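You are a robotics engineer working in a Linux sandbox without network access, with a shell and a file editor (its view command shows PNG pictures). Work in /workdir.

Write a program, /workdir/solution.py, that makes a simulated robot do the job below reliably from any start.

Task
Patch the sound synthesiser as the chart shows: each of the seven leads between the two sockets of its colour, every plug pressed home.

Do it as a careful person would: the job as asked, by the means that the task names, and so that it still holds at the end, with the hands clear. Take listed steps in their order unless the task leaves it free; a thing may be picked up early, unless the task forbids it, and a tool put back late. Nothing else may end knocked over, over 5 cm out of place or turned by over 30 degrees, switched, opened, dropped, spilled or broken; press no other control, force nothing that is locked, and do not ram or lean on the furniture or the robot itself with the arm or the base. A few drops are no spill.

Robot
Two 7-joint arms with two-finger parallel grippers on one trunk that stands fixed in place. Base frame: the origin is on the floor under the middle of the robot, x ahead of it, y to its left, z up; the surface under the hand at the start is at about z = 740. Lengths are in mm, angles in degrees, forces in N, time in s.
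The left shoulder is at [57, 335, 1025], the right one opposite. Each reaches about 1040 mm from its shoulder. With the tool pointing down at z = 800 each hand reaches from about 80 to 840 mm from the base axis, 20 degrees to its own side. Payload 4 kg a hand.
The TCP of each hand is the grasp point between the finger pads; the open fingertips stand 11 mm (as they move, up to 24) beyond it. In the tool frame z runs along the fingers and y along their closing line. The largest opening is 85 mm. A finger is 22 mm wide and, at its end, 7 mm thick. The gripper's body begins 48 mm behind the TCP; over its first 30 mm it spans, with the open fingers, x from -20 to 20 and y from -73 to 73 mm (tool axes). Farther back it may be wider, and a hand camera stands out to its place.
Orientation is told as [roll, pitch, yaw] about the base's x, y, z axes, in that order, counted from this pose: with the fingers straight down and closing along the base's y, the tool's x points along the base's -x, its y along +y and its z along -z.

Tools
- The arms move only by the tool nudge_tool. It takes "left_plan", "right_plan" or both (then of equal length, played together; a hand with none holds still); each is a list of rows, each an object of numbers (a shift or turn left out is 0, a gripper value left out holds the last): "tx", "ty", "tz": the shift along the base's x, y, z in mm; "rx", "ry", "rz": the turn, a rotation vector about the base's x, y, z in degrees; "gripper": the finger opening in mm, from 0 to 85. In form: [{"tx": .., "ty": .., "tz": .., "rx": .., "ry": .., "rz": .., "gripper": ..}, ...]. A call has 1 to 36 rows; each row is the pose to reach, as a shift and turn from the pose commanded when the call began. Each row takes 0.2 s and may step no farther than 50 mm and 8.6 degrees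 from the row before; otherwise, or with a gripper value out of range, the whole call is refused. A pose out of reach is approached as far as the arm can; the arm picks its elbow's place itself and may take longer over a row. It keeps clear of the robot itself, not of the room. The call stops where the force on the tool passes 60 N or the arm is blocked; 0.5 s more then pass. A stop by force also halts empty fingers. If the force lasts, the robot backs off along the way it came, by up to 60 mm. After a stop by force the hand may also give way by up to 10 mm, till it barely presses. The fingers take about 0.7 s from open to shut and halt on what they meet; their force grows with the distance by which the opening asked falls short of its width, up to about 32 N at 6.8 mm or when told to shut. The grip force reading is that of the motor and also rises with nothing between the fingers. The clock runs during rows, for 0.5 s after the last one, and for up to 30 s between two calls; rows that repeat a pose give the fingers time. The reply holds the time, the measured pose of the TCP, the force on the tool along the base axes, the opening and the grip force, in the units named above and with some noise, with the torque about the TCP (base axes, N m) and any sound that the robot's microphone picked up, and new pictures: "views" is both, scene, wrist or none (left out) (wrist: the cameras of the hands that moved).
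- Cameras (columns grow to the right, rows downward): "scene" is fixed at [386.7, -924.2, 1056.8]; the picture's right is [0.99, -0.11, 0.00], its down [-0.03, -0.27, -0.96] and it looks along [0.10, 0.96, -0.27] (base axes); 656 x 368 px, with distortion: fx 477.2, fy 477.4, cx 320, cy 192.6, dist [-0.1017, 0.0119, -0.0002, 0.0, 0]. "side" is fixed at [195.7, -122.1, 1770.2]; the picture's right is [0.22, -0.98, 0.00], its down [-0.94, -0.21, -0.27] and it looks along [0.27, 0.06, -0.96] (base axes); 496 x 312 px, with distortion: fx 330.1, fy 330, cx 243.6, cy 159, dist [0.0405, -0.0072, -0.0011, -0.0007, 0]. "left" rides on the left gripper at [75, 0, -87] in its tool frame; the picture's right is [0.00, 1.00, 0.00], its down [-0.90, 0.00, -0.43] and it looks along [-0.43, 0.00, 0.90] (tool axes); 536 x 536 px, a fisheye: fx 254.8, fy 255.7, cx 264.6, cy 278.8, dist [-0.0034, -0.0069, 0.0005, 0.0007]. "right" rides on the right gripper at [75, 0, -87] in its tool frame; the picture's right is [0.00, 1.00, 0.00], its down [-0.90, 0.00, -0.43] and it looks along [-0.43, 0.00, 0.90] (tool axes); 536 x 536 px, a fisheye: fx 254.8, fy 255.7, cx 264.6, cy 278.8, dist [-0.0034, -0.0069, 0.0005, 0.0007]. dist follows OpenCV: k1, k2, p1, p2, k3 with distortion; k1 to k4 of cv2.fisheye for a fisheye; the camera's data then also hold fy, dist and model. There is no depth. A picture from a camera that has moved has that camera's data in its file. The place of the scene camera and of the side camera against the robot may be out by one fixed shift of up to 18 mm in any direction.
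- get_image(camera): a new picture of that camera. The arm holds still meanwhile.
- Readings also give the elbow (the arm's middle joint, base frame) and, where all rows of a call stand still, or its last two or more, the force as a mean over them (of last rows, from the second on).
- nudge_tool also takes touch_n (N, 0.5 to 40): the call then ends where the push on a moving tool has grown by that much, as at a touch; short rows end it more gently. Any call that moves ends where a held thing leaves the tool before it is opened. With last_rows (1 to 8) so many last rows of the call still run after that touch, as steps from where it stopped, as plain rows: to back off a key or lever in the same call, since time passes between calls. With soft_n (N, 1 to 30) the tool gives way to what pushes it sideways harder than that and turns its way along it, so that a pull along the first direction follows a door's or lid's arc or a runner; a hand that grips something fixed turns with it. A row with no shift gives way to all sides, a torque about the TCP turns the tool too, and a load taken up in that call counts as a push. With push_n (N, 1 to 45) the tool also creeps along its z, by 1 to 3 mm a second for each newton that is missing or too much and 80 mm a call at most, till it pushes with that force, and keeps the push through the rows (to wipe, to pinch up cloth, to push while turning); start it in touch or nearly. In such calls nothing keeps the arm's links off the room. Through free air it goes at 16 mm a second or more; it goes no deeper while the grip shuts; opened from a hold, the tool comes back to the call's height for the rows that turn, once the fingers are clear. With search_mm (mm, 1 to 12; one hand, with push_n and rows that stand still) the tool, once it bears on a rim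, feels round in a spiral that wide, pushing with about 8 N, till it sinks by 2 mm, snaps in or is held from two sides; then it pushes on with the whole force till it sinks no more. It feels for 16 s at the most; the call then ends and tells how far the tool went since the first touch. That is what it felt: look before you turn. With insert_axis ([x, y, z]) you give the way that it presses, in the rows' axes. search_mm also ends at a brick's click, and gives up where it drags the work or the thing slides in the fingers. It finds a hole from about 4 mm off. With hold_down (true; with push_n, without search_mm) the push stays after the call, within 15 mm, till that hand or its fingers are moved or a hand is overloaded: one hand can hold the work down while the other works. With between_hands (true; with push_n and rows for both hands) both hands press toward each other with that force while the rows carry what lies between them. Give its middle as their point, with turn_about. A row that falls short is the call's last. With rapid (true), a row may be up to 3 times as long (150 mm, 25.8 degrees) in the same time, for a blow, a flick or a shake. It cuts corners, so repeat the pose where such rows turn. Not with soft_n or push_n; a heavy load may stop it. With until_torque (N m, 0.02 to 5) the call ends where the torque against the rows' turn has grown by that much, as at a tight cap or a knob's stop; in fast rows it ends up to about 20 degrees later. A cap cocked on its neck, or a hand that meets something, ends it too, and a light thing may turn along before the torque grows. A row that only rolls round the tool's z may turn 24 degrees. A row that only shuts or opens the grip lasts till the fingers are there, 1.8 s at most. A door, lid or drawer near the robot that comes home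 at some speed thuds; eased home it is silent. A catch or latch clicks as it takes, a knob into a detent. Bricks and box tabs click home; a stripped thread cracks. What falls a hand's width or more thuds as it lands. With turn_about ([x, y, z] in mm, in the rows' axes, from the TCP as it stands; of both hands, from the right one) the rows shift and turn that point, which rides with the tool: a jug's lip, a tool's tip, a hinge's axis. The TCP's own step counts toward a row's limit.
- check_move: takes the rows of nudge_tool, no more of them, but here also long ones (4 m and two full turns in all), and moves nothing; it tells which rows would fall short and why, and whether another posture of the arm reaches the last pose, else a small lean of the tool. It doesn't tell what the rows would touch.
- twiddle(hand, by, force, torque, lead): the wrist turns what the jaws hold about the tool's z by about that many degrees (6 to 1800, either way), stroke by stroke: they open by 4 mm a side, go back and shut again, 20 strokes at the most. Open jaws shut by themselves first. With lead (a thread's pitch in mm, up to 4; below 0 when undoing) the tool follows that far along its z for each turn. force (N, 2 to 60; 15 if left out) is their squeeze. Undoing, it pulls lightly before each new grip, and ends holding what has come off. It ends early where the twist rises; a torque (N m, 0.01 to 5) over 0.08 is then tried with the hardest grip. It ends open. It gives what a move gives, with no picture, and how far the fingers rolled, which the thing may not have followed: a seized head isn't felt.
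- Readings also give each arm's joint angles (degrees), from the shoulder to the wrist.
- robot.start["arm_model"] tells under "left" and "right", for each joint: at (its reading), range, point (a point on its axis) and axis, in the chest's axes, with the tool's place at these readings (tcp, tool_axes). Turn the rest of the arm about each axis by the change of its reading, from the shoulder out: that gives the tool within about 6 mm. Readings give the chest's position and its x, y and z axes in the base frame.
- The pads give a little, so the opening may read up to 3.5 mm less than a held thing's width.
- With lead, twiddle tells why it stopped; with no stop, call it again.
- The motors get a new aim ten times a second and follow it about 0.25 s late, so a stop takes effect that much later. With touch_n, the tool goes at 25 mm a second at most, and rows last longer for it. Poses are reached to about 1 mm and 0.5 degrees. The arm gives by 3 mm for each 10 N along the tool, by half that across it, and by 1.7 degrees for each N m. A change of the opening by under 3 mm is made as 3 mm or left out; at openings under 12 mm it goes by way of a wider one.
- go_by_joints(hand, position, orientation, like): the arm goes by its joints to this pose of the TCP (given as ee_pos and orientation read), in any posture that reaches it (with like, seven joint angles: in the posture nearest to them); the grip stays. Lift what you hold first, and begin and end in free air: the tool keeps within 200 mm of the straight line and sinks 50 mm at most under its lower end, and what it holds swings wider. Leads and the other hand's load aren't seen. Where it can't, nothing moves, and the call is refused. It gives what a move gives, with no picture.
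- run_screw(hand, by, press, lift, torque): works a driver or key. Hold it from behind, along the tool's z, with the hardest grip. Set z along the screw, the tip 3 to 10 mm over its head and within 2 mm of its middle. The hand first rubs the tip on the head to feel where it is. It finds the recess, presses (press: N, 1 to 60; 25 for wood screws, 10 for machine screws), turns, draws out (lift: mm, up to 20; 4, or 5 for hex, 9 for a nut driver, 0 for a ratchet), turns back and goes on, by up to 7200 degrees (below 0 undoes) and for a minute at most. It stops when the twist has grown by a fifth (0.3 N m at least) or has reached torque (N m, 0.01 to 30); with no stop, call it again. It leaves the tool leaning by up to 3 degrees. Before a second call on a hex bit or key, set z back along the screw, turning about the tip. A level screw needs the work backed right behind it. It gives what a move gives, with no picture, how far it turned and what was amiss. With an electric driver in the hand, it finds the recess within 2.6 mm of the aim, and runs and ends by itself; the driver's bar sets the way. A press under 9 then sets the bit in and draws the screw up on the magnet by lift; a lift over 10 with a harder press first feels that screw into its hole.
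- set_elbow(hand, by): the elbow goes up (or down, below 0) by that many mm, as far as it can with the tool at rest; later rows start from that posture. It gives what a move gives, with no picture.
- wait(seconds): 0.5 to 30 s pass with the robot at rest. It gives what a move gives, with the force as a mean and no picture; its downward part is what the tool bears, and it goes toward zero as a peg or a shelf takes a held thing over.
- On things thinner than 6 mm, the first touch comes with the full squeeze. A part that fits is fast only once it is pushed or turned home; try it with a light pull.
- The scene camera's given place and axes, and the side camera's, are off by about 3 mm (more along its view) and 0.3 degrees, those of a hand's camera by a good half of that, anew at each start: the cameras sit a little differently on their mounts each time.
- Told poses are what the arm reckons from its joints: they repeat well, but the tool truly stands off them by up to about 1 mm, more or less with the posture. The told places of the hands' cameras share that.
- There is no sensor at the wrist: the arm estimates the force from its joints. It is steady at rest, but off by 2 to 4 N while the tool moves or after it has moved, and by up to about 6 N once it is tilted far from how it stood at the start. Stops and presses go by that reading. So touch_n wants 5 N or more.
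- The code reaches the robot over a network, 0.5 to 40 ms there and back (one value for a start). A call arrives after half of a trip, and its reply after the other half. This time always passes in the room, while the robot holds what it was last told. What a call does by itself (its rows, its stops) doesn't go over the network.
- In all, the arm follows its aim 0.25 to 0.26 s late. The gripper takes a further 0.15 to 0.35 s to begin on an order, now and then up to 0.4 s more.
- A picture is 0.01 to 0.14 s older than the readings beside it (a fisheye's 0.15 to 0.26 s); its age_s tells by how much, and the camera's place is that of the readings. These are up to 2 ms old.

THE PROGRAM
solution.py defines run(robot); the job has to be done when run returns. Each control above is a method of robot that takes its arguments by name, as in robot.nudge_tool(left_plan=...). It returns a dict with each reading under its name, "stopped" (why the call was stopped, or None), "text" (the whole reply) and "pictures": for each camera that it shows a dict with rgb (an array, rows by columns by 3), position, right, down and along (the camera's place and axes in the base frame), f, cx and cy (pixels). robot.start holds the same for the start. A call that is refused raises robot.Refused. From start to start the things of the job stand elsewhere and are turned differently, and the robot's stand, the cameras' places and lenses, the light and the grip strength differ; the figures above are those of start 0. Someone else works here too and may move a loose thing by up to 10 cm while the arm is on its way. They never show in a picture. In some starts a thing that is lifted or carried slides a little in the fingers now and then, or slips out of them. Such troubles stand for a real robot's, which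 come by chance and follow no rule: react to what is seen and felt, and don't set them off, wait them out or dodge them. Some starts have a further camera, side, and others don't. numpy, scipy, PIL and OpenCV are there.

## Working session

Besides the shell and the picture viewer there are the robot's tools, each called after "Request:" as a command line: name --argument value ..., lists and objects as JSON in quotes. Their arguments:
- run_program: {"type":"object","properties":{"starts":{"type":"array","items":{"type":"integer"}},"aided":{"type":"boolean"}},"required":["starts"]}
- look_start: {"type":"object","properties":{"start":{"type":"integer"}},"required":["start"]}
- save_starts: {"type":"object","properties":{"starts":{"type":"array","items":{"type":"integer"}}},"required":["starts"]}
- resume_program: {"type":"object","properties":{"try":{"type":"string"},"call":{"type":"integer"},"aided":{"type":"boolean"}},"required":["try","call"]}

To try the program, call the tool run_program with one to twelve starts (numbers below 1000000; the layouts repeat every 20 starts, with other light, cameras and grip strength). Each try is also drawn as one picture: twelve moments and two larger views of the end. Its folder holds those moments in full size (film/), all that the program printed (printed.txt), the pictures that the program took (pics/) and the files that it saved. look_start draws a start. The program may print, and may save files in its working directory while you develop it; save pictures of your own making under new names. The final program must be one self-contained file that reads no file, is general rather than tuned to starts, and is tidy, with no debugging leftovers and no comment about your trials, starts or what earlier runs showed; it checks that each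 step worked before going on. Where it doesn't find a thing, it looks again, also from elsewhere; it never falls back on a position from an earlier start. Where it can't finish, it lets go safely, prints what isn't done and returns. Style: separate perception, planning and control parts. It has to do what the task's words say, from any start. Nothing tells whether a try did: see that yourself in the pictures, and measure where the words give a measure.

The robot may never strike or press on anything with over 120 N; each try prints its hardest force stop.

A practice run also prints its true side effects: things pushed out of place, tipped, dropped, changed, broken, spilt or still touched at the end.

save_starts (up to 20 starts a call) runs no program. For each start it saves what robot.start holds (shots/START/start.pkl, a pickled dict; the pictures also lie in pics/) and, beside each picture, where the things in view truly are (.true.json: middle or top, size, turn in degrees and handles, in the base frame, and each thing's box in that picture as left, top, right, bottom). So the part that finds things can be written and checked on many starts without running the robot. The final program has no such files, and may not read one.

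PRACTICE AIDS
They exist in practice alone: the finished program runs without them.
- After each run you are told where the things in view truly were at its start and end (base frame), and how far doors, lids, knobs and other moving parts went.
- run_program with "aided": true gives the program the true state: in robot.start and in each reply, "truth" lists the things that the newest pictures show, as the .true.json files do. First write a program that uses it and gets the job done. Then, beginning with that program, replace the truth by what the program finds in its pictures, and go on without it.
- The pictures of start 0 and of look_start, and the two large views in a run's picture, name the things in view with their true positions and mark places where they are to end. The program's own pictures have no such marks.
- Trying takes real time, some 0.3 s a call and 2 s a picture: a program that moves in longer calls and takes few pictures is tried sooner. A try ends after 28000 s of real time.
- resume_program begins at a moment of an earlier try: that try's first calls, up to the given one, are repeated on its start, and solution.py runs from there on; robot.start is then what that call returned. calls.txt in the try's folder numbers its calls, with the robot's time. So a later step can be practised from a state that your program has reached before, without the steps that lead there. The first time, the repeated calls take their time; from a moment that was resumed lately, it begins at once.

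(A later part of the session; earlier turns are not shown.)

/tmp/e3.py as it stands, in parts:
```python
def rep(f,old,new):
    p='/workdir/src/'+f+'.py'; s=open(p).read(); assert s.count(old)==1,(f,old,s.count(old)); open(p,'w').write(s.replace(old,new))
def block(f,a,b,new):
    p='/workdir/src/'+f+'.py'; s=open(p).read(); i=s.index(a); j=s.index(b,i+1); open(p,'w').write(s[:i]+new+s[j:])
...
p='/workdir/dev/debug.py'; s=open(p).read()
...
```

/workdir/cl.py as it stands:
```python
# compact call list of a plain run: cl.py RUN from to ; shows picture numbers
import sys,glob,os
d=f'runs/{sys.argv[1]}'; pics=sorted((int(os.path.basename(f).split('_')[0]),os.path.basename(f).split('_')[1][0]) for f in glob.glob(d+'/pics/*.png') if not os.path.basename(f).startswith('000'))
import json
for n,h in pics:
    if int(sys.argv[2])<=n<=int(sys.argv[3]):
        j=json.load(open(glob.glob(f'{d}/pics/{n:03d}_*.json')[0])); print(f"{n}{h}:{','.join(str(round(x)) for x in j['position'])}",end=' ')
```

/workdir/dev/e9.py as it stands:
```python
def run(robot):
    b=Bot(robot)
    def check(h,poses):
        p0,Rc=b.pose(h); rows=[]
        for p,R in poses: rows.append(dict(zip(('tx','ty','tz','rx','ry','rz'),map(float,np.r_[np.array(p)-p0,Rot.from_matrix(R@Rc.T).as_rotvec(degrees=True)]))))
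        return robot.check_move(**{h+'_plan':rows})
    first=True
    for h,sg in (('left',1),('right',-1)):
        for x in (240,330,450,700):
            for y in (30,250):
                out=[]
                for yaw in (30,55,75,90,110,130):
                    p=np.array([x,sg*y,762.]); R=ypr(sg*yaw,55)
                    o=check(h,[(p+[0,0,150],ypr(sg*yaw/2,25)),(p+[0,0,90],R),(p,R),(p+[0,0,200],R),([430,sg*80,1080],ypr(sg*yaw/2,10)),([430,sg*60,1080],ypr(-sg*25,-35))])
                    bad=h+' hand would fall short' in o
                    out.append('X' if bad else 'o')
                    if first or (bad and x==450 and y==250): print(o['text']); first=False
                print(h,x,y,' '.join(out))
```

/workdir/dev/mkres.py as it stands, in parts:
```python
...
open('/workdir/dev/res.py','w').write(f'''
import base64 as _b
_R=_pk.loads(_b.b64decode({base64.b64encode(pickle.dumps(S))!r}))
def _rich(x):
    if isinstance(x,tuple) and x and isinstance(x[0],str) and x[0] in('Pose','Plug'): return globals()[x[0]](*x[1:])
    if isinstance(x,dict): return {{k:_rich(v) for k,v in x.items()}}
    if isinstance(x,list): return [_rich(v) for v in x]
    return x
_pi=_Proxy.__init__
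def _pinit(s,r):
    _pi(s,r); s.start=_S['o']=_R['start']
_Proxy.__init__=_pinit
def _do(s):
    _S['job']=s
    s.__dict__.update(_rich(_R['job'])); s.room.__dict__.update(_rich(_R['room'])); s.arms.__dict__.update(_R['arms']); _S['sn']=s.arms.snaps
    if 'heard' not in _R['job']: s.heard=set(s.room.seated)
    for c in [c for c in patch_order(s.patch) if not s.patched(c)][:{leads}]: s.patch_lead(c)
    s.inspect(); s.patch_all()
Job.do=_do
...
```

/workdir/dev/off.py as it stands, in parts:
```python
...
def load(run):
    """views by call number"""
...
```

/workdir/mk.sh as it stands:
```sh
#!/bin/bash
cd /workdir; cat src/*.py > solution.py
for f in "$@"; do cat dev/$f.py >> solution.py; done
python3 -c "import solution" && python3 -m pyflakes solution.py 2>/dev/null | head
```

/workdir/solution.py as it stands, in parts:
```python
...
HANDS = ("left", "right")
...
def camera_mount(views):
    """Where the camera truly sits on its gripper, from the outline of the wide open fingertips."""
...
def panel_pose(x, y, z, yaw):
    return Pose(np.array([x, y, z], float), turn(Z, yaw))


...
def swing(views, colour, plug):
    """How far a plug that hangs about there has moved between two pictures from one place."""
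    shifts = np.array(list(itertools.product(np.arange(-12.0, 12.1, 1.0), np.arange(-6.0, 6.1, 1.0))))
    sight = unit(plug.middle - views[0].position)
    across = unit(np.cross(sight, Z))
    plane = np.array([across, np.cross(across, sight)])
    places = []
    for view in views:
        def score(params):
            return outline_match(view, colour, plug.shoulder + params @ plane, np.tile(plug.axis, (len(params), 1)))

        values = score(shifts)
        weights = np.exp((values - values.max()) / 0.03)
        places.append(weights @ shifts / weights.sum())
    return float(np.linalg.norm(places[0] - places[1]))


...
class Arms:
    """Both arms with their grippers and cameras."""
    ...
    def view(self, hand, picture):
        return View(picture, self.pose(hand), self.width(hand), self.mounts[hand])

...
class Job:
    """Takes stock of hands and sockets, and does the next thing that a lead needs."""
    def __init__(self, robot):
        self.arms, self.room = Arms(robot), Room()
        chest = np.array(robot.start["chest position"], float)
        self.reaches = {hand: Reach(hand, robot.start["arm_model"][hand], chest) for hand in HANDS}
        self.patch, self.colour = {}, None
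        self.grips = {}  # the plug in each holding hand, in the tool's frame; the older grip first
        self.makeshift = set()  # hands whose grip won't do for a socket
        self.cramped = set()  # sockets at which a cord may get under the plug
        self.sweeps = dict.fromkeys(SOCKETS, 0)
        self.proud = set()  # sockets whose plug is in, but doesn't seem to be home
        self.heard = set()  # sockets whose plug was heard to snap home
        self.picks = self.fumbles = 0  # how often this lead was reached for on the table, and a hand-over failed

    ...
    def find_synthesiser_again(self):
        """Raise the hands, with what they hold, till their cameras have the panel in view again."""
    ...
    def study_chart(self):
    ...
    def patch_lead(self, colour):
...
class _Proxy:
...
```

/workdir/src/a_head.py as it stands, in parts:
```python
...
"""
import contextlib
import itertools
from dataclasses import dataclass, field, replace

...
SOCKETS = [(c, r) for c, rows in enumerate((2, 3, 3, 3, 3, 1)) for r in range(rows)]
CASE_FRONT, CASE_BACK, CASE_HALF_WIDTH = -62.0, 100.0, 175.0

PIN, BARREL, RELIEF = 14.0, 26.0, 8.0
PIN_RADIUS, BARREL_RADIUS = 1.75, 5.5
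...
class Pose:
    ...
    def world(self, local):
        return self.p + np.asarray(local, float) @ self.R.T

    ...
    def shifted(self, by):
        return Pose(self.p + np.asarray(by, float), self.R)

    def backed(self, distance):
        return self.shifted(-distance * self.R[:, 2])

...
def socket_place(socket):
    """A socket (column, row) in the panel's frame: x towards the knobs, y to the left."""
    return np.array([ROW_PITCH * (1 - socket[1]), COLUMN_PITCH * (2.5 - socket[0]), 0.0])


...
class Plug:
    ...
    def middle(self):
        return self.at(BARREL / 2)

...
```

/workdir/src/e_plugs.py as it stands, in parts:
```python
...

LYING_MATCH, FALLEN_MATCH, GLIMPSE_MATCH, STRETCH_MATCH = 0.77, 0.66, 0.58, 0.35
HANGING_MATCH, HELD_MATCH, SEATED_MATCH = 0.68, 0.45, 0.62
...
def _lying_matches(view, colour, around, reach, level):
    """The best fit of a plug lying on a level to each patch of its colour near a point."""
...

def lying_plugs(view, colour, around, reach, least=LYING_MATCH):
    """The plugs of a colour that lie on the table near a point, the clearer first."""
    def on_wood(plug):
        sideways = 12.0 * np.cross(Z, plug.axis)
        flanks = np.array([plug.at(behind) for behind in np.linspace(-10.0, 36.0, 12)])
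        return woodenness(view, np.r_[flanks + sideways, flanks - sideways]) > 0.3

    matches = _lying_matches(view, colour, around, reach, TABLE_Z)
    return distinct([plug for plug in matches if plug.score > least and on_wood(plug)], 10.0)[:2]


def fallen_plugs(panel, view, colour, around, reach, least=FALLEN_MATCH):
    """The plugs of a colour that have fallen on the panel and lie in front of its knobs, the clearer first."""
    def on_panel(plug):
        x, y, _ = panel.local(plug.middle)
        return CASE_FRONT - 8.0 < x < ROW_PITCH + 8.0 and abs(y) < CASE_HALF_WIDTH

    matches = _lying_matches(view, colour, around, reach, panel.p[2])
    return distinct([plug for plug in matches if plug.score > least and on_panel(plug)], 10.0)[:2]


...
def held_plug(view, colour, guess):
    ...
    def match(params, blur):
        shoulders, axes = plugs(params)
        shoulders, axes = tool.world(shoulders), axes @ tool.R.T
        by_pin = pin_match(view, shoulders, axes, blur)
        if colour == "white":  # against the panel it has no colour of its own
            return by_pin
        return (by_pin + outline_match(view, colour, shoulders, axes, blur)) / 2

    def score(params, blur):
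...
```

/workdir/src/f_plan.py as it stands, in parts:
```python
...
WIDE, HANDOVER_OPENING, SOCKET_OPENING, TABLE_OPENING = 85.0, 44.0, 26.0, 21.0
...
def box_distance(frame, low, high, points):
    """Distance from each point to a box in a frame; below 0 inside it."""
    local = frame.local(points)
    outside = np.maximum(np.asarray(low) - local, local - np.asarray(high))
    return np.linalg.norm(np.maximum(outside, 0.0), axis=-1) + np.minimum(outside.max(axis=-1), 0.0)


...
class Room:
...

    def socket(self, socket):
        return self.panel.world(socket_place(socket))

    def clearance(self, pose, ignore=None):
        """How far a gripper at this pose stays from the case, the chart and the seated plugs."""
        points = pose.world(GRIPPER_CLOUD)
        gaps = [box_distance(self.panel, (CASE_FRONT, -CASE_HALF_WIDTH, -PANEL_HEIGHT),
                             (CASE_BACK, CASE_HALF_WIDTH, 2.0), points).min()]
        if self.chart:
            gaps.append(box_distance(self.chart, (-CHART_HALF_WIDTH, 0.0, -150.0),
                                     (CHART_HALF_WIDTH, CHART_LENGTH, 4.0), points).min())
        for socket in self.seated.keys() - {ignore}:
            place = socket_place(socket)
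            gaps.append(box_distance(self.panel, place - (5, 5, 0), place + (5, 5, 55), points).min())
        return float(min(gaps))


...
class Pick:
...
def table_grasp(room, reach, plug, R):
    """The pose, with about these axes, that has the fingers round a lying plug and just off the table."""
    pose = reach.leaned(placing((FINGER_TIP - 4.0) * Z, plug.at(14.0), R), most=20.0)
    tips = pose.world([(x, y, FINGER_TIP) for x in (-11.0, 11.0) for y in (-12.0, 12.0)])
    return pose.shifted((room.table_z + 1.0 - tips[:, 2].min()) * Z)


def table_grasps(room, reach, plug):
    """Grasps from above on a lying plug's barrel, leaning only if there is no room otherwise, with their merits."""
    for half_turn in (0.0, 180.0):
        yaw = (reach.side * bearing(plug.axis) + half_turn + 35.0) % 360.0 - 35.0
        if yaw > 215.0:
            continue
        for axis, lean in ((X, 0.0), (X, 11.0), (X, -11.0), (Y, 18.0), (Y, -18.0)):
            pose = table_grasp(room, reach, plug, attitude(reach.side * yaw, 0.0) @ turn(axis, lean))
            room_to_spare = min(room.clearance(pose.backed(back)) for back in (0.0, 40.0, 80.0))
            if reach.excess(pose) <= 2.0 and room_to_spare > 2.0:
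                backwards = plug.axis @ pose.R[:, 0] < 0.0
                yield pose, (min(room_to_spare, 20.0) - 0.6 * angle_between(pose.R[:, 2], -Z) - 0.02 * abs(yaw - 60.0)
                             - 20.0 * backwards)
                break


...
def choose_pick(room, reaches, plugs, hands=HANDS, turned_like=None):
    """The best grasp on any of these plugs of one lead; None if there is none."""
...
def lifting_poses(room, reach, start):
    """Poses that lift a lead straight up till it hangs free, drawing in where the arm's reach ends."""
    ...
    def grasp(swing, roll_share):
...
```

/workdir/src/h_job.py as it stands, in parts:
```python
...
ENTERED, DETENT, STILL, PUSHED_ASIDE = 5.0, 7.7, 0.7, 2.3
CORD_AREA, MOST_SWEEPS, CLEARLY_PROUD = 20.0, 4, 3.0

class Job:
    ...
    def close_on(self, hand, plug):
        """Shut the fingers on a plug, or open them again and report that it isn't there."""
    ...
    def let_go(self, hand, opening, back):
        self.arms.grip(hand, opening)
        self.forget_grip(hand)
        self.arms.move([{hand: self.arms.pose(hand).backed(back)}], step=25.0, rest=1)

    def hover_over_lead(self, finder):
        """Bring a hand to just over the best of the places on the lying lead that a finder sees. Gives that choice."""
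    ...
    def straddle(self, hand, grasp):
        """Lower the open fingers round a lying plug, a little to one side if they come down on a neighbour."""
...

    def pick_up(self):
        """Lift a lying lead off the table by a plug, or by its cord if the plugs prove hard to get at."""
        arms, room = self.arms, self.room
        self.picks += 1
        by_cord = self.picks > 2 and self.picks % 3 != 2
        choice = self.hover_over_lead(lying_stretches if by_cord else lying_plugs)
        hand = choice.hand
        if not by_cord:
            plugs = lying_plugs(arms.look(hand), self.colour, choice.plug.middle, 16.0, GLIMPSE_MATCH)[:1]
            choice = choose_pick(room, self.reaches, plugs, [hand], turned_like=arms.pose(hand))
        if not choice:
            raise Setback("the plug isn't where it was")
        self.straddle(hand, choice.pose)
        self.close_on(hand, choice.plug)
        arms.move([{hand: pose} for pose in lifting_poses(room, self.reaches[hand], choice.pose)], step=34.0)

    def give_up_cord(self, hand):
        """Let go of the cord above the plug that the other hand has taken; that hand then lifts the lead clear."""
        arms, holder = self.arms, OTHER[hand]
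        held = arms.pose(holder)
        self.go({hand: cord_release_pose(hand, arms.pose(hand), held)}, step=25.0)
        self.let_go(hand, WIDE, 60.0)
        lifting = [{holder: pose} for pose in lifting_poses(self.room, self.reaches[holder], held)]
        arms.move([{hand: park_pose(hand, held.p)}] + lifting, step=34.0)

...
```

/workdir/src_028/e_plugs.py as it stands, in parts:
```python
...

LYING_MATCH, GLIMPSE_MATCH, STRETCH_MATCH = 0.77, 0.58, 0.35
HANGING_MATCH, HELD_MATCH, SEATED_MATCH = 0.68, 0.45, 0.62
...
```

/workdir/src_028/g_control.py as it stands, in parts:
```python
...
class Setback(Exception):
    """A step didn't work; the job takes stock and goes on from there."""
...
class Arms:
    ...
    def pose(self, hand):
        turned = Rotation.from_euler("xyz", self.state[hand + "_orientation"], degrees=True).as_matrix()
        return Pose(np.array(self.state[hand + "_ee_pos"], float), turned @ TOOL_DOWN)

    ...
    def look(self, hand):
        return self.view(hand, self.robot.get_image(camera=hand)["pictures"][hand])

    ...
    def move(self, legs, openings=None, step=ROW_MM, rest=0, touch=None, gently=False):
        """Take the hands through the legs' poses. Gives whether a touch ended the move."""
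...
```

```bash
cd /workdir && head -4 /tmp/e3.py > /tmp/e9.py && cat >> /tmp/e9.py <<'E'
rep('a_head','import contextlib\nimport itertools','import contextlib\nimport functools\nimport itertools')
rep('a_head','CASE_FRONT, CASE_BACK, CASE_HALF_WIDTH = -62.0, 100.0, 175.0\n','CASE_FRONT, CASE_BACK, CASE_HALF_WIDTH = -62.0, 100.0, 175.0\nKNOBS = (53.0, -146.0, 0.0), (75.0, 146.0, 20.0)\n')
rep('e_plugs','LYING_MATCH, FALLEN_MATCH, GLIMPSE_MATCH, STRETCH_MATCH = 0.77, 0.66, 0.58, 0.35','LYING_MATCH, GLIMPSE_MATCH, STRETCH_MATCH = 0.77, 0.58, 0.35')
rep('e_plugs','reach, least=FALLEN_MATCH):','reach, least=LYING_MATCH):')
rep('e_plugs','''    matches = _lying_matches(view, colour, around, reach, panel.p[2])
''','''    if colour == "white":  # against the panel it has no colour of its own
        return []
    matches = _lying_matches(view, colour, around, reach, panel.p[2])
''')
rep('f_plan','''    def socket(self, socket):
        return self.panel.world(socket_place(socket))
''','''    def socket(self, socket):
        return self.panel.world(socket_place(socket))

    def on_panel(self, plug):
        return plug.middle[2] > self.panel.p[2]
''')
rep('f_plan','''stays from the case, the chart and the seated plugs."""''','''stays from the case, the knobs, the chart and the seated plugs."""''')
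rep('f_plan','''                             (CASE_BACK, CASE_HALF_WIDTH, 2.0), points).min()]
''','''                             (CASE_BACK, CASE_HALF_WIDTH, 2.0), points).min(),
                box_distance(self.panel, *KNOBS, points).min()]
''')
rep('f_plan','''that has the fingers round a lying plug and just off the table."""''','''that has the fingers round a lying plug and just off what it lies on."""''')
rep('f_plan','''    return pose.shifted((room.table_z + 1.0 - tips[:, 2].min()) * Z)''','''    floor = room.panel.p[2] if room.on_panel(plug) else room.table_z
    return pose.shifted((floor + 1.0 - tips[:, 2].min()) * Z)''')
rep('f_plan','''for back in (0.0, 40.0, 80.0))
            if reach''','''for back in (8.0 * room.on_panel(plug), 40.0, 80.0))
            if reach''')
block('h_job','    def pick_up(self):','    def give_up_cord','''    def lift(self, hand, grasp, warily):
        """Lift a lead till it hangs free; warily, it is laid down again if it proves to be caught."""
        arms = self.arms
        legs = [{hand: pose} for pose in lifting_poses(self.room, self.reaches[hand], grasp)]
        if arms.move(legs, step=34.0, touch=CAUGHT if warily else None):
            arms.move([{hand: grasp.backed(15.0)}], step=25.0)
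            self.let_go(hand, TABLE_OPENING, 60.0)
            raise Setback("the lead is caught")

    def pick_up(self):
        """Lift a lying lead by a plug. If that fails, look for it on the panel too, or take it by its cord."""
        arms, room = self.arms, self.room
        on_panel = functools.partial(fallen_plugs, room.panel)
        finder = (lying_plugs, lying_plugs, on_panel, lying_stretches, lying_stretches)[self.picks % 5]
        self.picks += 1
        choice = self.hover_over_lead(finder)
        hand = choice.hand
        if not choice.plug.inset:
            plugs = finder(arms.look(hand), self.colour, choice.plug.middle, 16.0, GLIMPSE_MATCH)[:1]
            choice = choose_pick(room, self.reaches, plugs, [hand], turned_like=arms.pose(hand))
        if not choice:
            raise Setback("the plug isn't where it was")
        self.straddle(hand, choice.pose)
        self.close_on(hand, choice.plug)
        self.lift(hand, choice.pose, warily=room.on_panel(choice.plug))

''')
rep('h_job','CORD_AREA, MOST_SWEEPS, CLEARLY_PROUD = 20.0, 4, 3.0','CORD_AREA, MOST_SWEEPS, CLEARLY_PROUD, CAUGHT = 20.0, 4, 3.0, 12.0')
E
python3 /tmp/e9.py && ./mk.sh && python3 cl.py 028_start55 250 275 | tr ' ' '\n' | head -20 | tr '\n' ' '; cat ps.py; grep -n "def plainview" -A14 dev/off.py
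```

```text
250l:292,-75,985 252l:292,-75,985 254l:292,-75,985 257l:366,-72,923 263r:372,-14,1008 265r:372,-14,1008 267r:274,87,982 269r:274,87,983 272r:439,41,913 275l:425,187,866 # contact sheet from a plain run's pics: ps.py RUN n n-m ...
import sys,glob,cv2,numpy as np,os
d=f'runs/{sys.argv[1]}/pics'; N=[]
for a in sys.argv[2:]: N+=list(range(int(a.split('-')[0]),int(a.split('-')[-1])+1))
ims=[]
for n in N:
    for f in sorted(glob.glob(f'{d}/{n:03d}_left.png')+glob.glob(f'{d}/{n:03d}_right.png')):
        im=cv2.imread(f); im=(255*(im/255.)**0.7).astype(np.uint8); im=cv2.resize(im,None,fx=.8,fy=.8,interpolation=cv2.INTER_AREA)
        cv2.putText(im,os.path.basename(f)[:-4],(4,18),0,.6,(0,255,255),1); ims.append(im)
while len(ims)%3: ims.append(0*ims[0])
cv2.imwrite('v/a.png',np.vstack([np.hstack(ims[k:k+3]) for k in range(0,len(ims),3)]))
55:def plainview(run,n,opening=85.):
56-    f=[x for x in glob.glob(f'/workdir/runs/{run}/pics/{n:03d}_*.json') if x.endswith(('left.json','right.json'))][0]; p=json.load(open(f)); p['rgb']=cv2.imread(f[:-4]+'png')[...,::-1]
57-    C=np.array([[0,1,0],[-.9,0,-.4306],[-.4306,0,.9]]); u,_,vt=np.linalg.svd(np.array([p['right'],p['down'],p['along']]).T@C); R=u@vt
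58-    v=View(p,Pose(np.array(p['position'])-R@CAMERA_IN_TOOL,R),opening); v.hand=f.split('_')[-1][:-5]; return v
```

```bash
cd /workdir && python3 ps.py 028_start55 257 263 265 267 269 272 && sed -n '246,264p' runs/028_start55/calls.txt | tr '\n' ';'
```

```text
246 354.9 s get_image;247 357.4 s nudge_tool;248 357.5 s get_image;249 358.4 s nudge_tool;250 359.1 s nudge_tool;251 361.2 s nudge_tool;252 362.1 s nudge_tool;253 362.1 s get_image;254 363.1 s nudge_tool;255 363.8 s nudge_tool;256 364.5 s nudge_tool;257 366.9 s nudge_tool;258 369.4 s nudge_tool;259 370.1 s nudge_tool;260 371.7 s nudge_tool;261 372.8 s nudge_tool;262 372.8 s get_image;263 375.9 s nudge_tool;264 375.9 s get_image;
```

View /workdir/v/a.png

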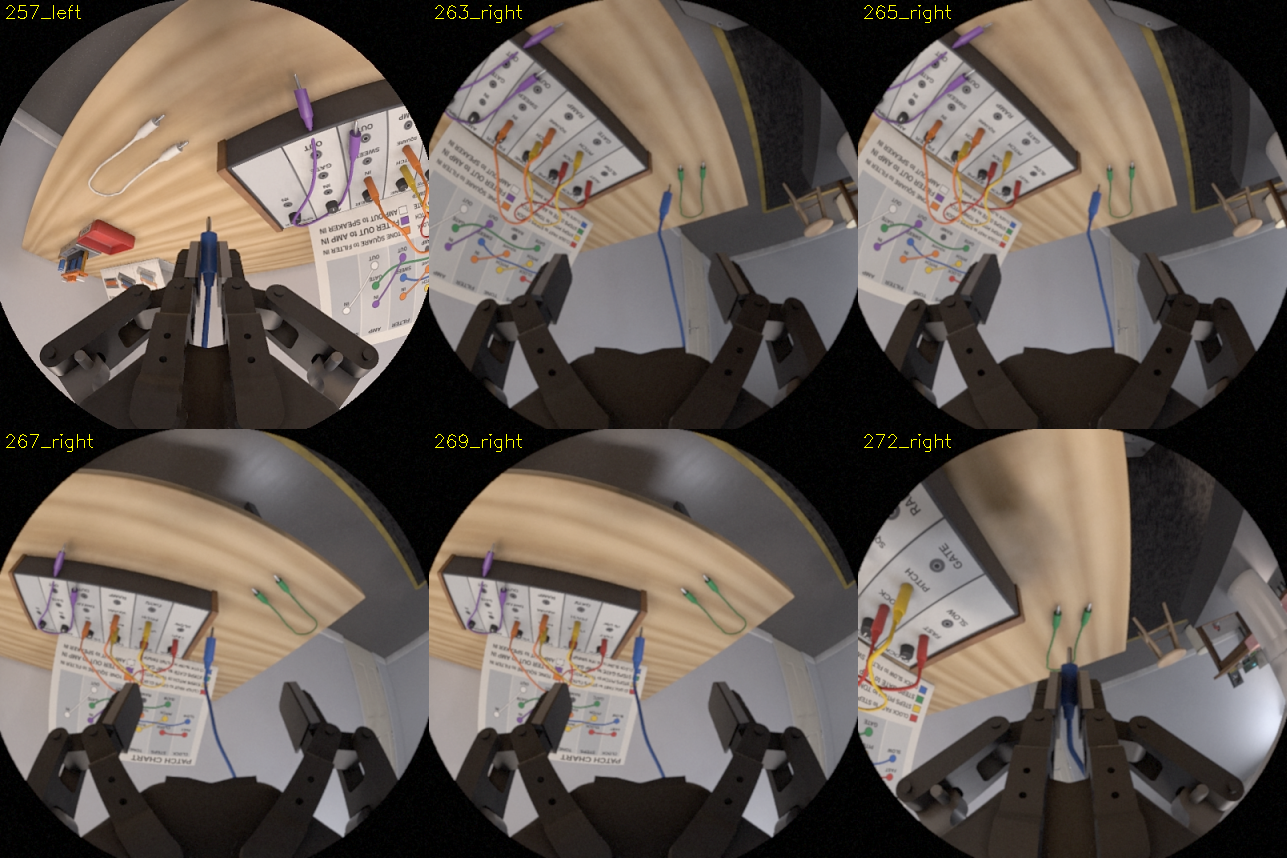

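```bash
cd /workdir && python3 - <<'E'
import pickle,base64,sys
import numpy as np
from solution import *
st=pickle.load(open('shots/55/start.pkl','rb'))
class R: start=st
A=Arms(R)
M={h:camera_mount([A.view(h,st['pictures'][h])]) for h in HANDS}
S=dict(arm_model=st['arm_model'],chest=st['chest position'],mounts=M)
open('dev/res55.py','w').write(f'''
import base64 as _b
_R=_pk.loads(_b.b64decode({base64.b64encode(pickle.dumps(S))!r}))
_pi=_Proxy.__init__
def _pinit(s,r):
    _pi(s,r); s.start=_S['o']={{**r.start,'arm_model':_R['arm_model'],'chest position':_R['chest']}}
_Proxy.__init__=_pinit
def _do(s):
    _S['job']=s; s.arms.mounts=_R['mounts']; s.arms.snaps=_S['sn']=8
    s.room.panel=panel_pose(546.5,15.7,786.3,0.0)
    s.find_synthesiser_again(); s.study_chart()
    for c in ('red','yellow','orange','blue'):
        for k in s.patch[c]: s.room.seated[k]=c; s.heard.add(k)
    s.patch_lead('purple')
Job.do=_do
_S['most']=10; _S['tmax']=800
''')
E
./mk.sh debug res55; wc -c solution.py
```

```text
108107 solution.py
```

Request:
resume_program --try "028_start55" --call 261 --aided true

```text
start 55: the program ran to its end; ended at 492 s after 80 calls; force stops 0; side effects: none; picture: runs/031_start55/film.png
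truly, at the start (base frame, mm): red patch lead middle [572.0, 338.0, 744.0]; red plug middle [601.0, 237.0, 746.0], turned 30.0 degrees; red plug middle [642.0, 259.0, 746.0], turned 33.0 degrees; yellow patch lead middle [493.0, -375.0, 742.0]; yellow plug middle [518.0, -274.0, 746.0], turned 156.0 degrees; yellow plug middle [553.0, -291.0, 746.0], turned 154.0 degrees; green patch lead middle [473.0, 359.0, 742.0]; green plug middle [417.0, 272.0, 746.0], turned -21.0 degrees; green plug middle [456.0, 257.0, 746.0], turned -21.0 degrees; blue patch lead middle [665.0, -328.0, 742.0]; blue plug middle [665.0, -224.0, 746.0], turned -12.0 degrees; blue plug middle [706.0, -232.0, 746.0], turned -12.0 degrees; orange patch lead middle [433.0, -117.0, 742.0]; orange plug middle [391.0, -21.0, 746.0], turned -168.0 degrees; orange plug middle [432.0, -12.0, 746.0], turned -168.0 degrees; purple patch lead middle [577.0, 355.0, 743.0]
truly, at the end (base frame, mm): red patch lead middle [637.0, 115.0, 824.0]; red plug middle [579.0, 154.0, 795.0], turned -98.0 degrees; red plug middle [581.0, 100.0, 795.0], turned -174.0 degrees; yellow patch lead middle [613.0, 104.0, 833.0]; yellow plug middle [582.0, 46.0, 795.0], turned 110.0 degrees; yellow plug middle [547.0, 99.0, 795.0], turned -102.0 degrees; green patch lead middle [473.0, 359.0, 742.0]; green plug middle [417.0, 272.0, 746.0], turned -21.0 degrees; green plug middle [456.0, 257.0, 746.0], turned -21.0 degrees; blue patch lead middle [596.0, 76.0, 841.0]; blue plug middle [549.0, -9.0, 795.0], turned 117.0 degrees; blue plug middle [545.0, 153.0, 795.0], turned -110.0 degrees; orange patch lead middle [614.0, 50.0, 842.0]; orange plug middle [583.0, -8.0, 795.0], turned 111.0 degrees; orange plug middle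 [548.0, 45.0, 795.0], turned -99.0 degrees; purple patch lead middle [520.0, -76.0, 838.0]
[10] purple lead: the lead isn't where it was
[15] purple lead: the lead isn't where it was
[80] Not patched: green, white
```

```bash
cd /workdir && cut -c1-170 runs/031_start55/trace.txt | head -60
```

```text
[5|381] pick_up purple
[5|381] survey purple
[10|388]    rated [471.3 -62.6 745.5] 0.86
[10|388] >> purple lead: the lead isn't where it was
[10|388] pick_up purple
[10|388] survey purple
[15|394]    rated [471.2 -62.9 745.5] 0.85
[15|394] >> purple lead: the lead isn't where it was
[15|394] pick_up purple
[15|394] survey purple
[20|400]    rated [511.1 -25.  789.8] -8.10
[25|405]    close_on right w 10.8 f 42.6 [14.2 -0.  19.5] 90 at [511.1 -24.4 789.8]
[26|420] hand_over purple right
[30|427]    hanging_plug 1 1.09 off [25.  -5.  -2.8] tilt 5 
[30|427]    swing 9.0
[34|430]    hanging_plug 1 1.09 off [20.5 -7.6 -2.3] tilt 5 
[34|430]    swing 0.0
[38|434]    hanging_plug 1 1.08 off [27.2 -1.4 -3.1] tilt 3 
[38|434]    swing 1.0
[42|437]    hanging_plug 1 1.09 off [27.  -1.4 -2.8] tilt 4 
[42|437]    swing 0.0
[42|437]    hanging_plug 2 1.04 off [14.8  3.6  5.2] tilt 4 
[42|437]    air_grasps gap 112 rpy [  4. -38. -39.]
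[44|442]    close_on left w 11.2 f 42.0 [ 9.2 -0.  32.6] 35 at [ 473.2 -149.2  880.2]
[45|442]    held_plug 0.92 [ 9.2 -0.  32.6] 35.1 -> [ 9.4 -0.4 32.8] 35.3 
[45|442] hand_over purple left
[47|444]    take_posture right [ -40   40 -118   77   43  104  167]
[54|456]    hanging_plug 1 1.01 off [-4.6 -5.1 -2.7] tilt 12 
[54|456]    swing 0.0
[58|459]    hanging_plug 1 1.02 off [-4.4 -9.9 -3.6] tilt 5 
[58|459]    swing 0.1
[58|459]    hanging_plug 2 0.91 off [ -7.5 -11.1  -0.7] tilt 12 
[58|459]    air_grasps gap 127 rpy [ 14. -35.  70.]
[60|464]    close_on right w 10.8 f 43.1 [ 9.6  0.  32.2] 37 at [450.9 176.2 874.3]
[61|464]    held_plug 0.83 [ 9.6  0.  32.2] 36.6 -> [ 9.3 -0.1 31.8] 36.9 
[61|464] plug_in purple right (4, 0)
[63|468]    held_plug 0.82 [ 9.6  0.  32.2] 36.6 -> [ 9.3 -0.5 32.3] 35.4 
[63|468]    cord_near 0.0
[63|468]    aim [0.  0.8 0.1]
[65|471]    enter True fwd/left/z [ 0.8  0.  -7.8] F [1.7, 0.7, 6.5] 
[66|474]   ! snap 
[67|474]    press 21.0 [ -0.1   0.3 -14.3] True
[70|477]    standing_plug purple (4, 0) h 0.5
[70|477] plug_in purple left (3, 2)
[72|480]    held_plug 0.82 [ 9.2 -0.  32.6] 35.1 -> [ 9.4  0.  32.8] 35.3 
[72|480]    cord_near 0.0
[72|480]    aim [-0.2  0.1  0.2]
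[74|483]    enter True fwd/left/z [-0.3  0.8 -7.4] F [-1.0, 1.9, 5.1] 
[75|486]   ! snap 
[76|487]    press 21.0 [ -0.6   0.8 -13.8] True
[79|489]    standing_plug purple (3, 2) h 0.0
[79|489] put_down purple
[80|492] >> Not patched: green, white
```

View /workdir/runs/031_start55/film.png

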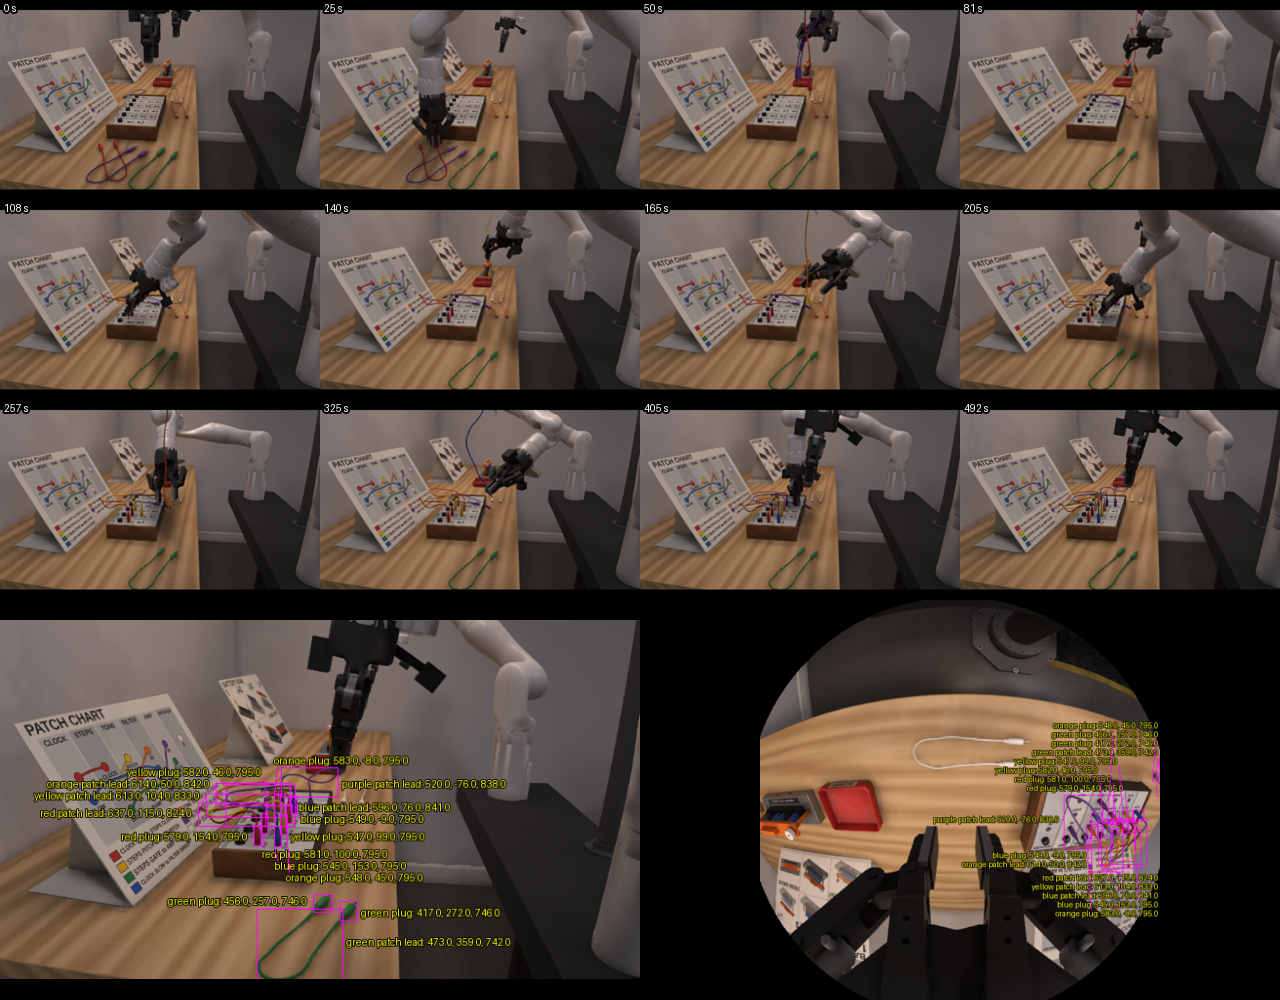

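```bash
cd /workdir && ./mk.sh && rm -rf src_032 && cp -r src src_032 && grep -c "development only" solution.py; wc -l solution.py; timeout 500 python3 dev/mock.py 3 12 | cut -c1-100 | tail -12
```

```text
0
2073 solution.py
3 t 511 calls 246 seated 14 gap 86 hand_over/whi gbj hand_over/red:l:7 hand_over/red:l:3 plug_in/red
12 t 527 calls 254 seated 14 gap 78 plug_in/blu gbj study_chart/:l:11 study_chart/:r:11 hand_over/ye
```

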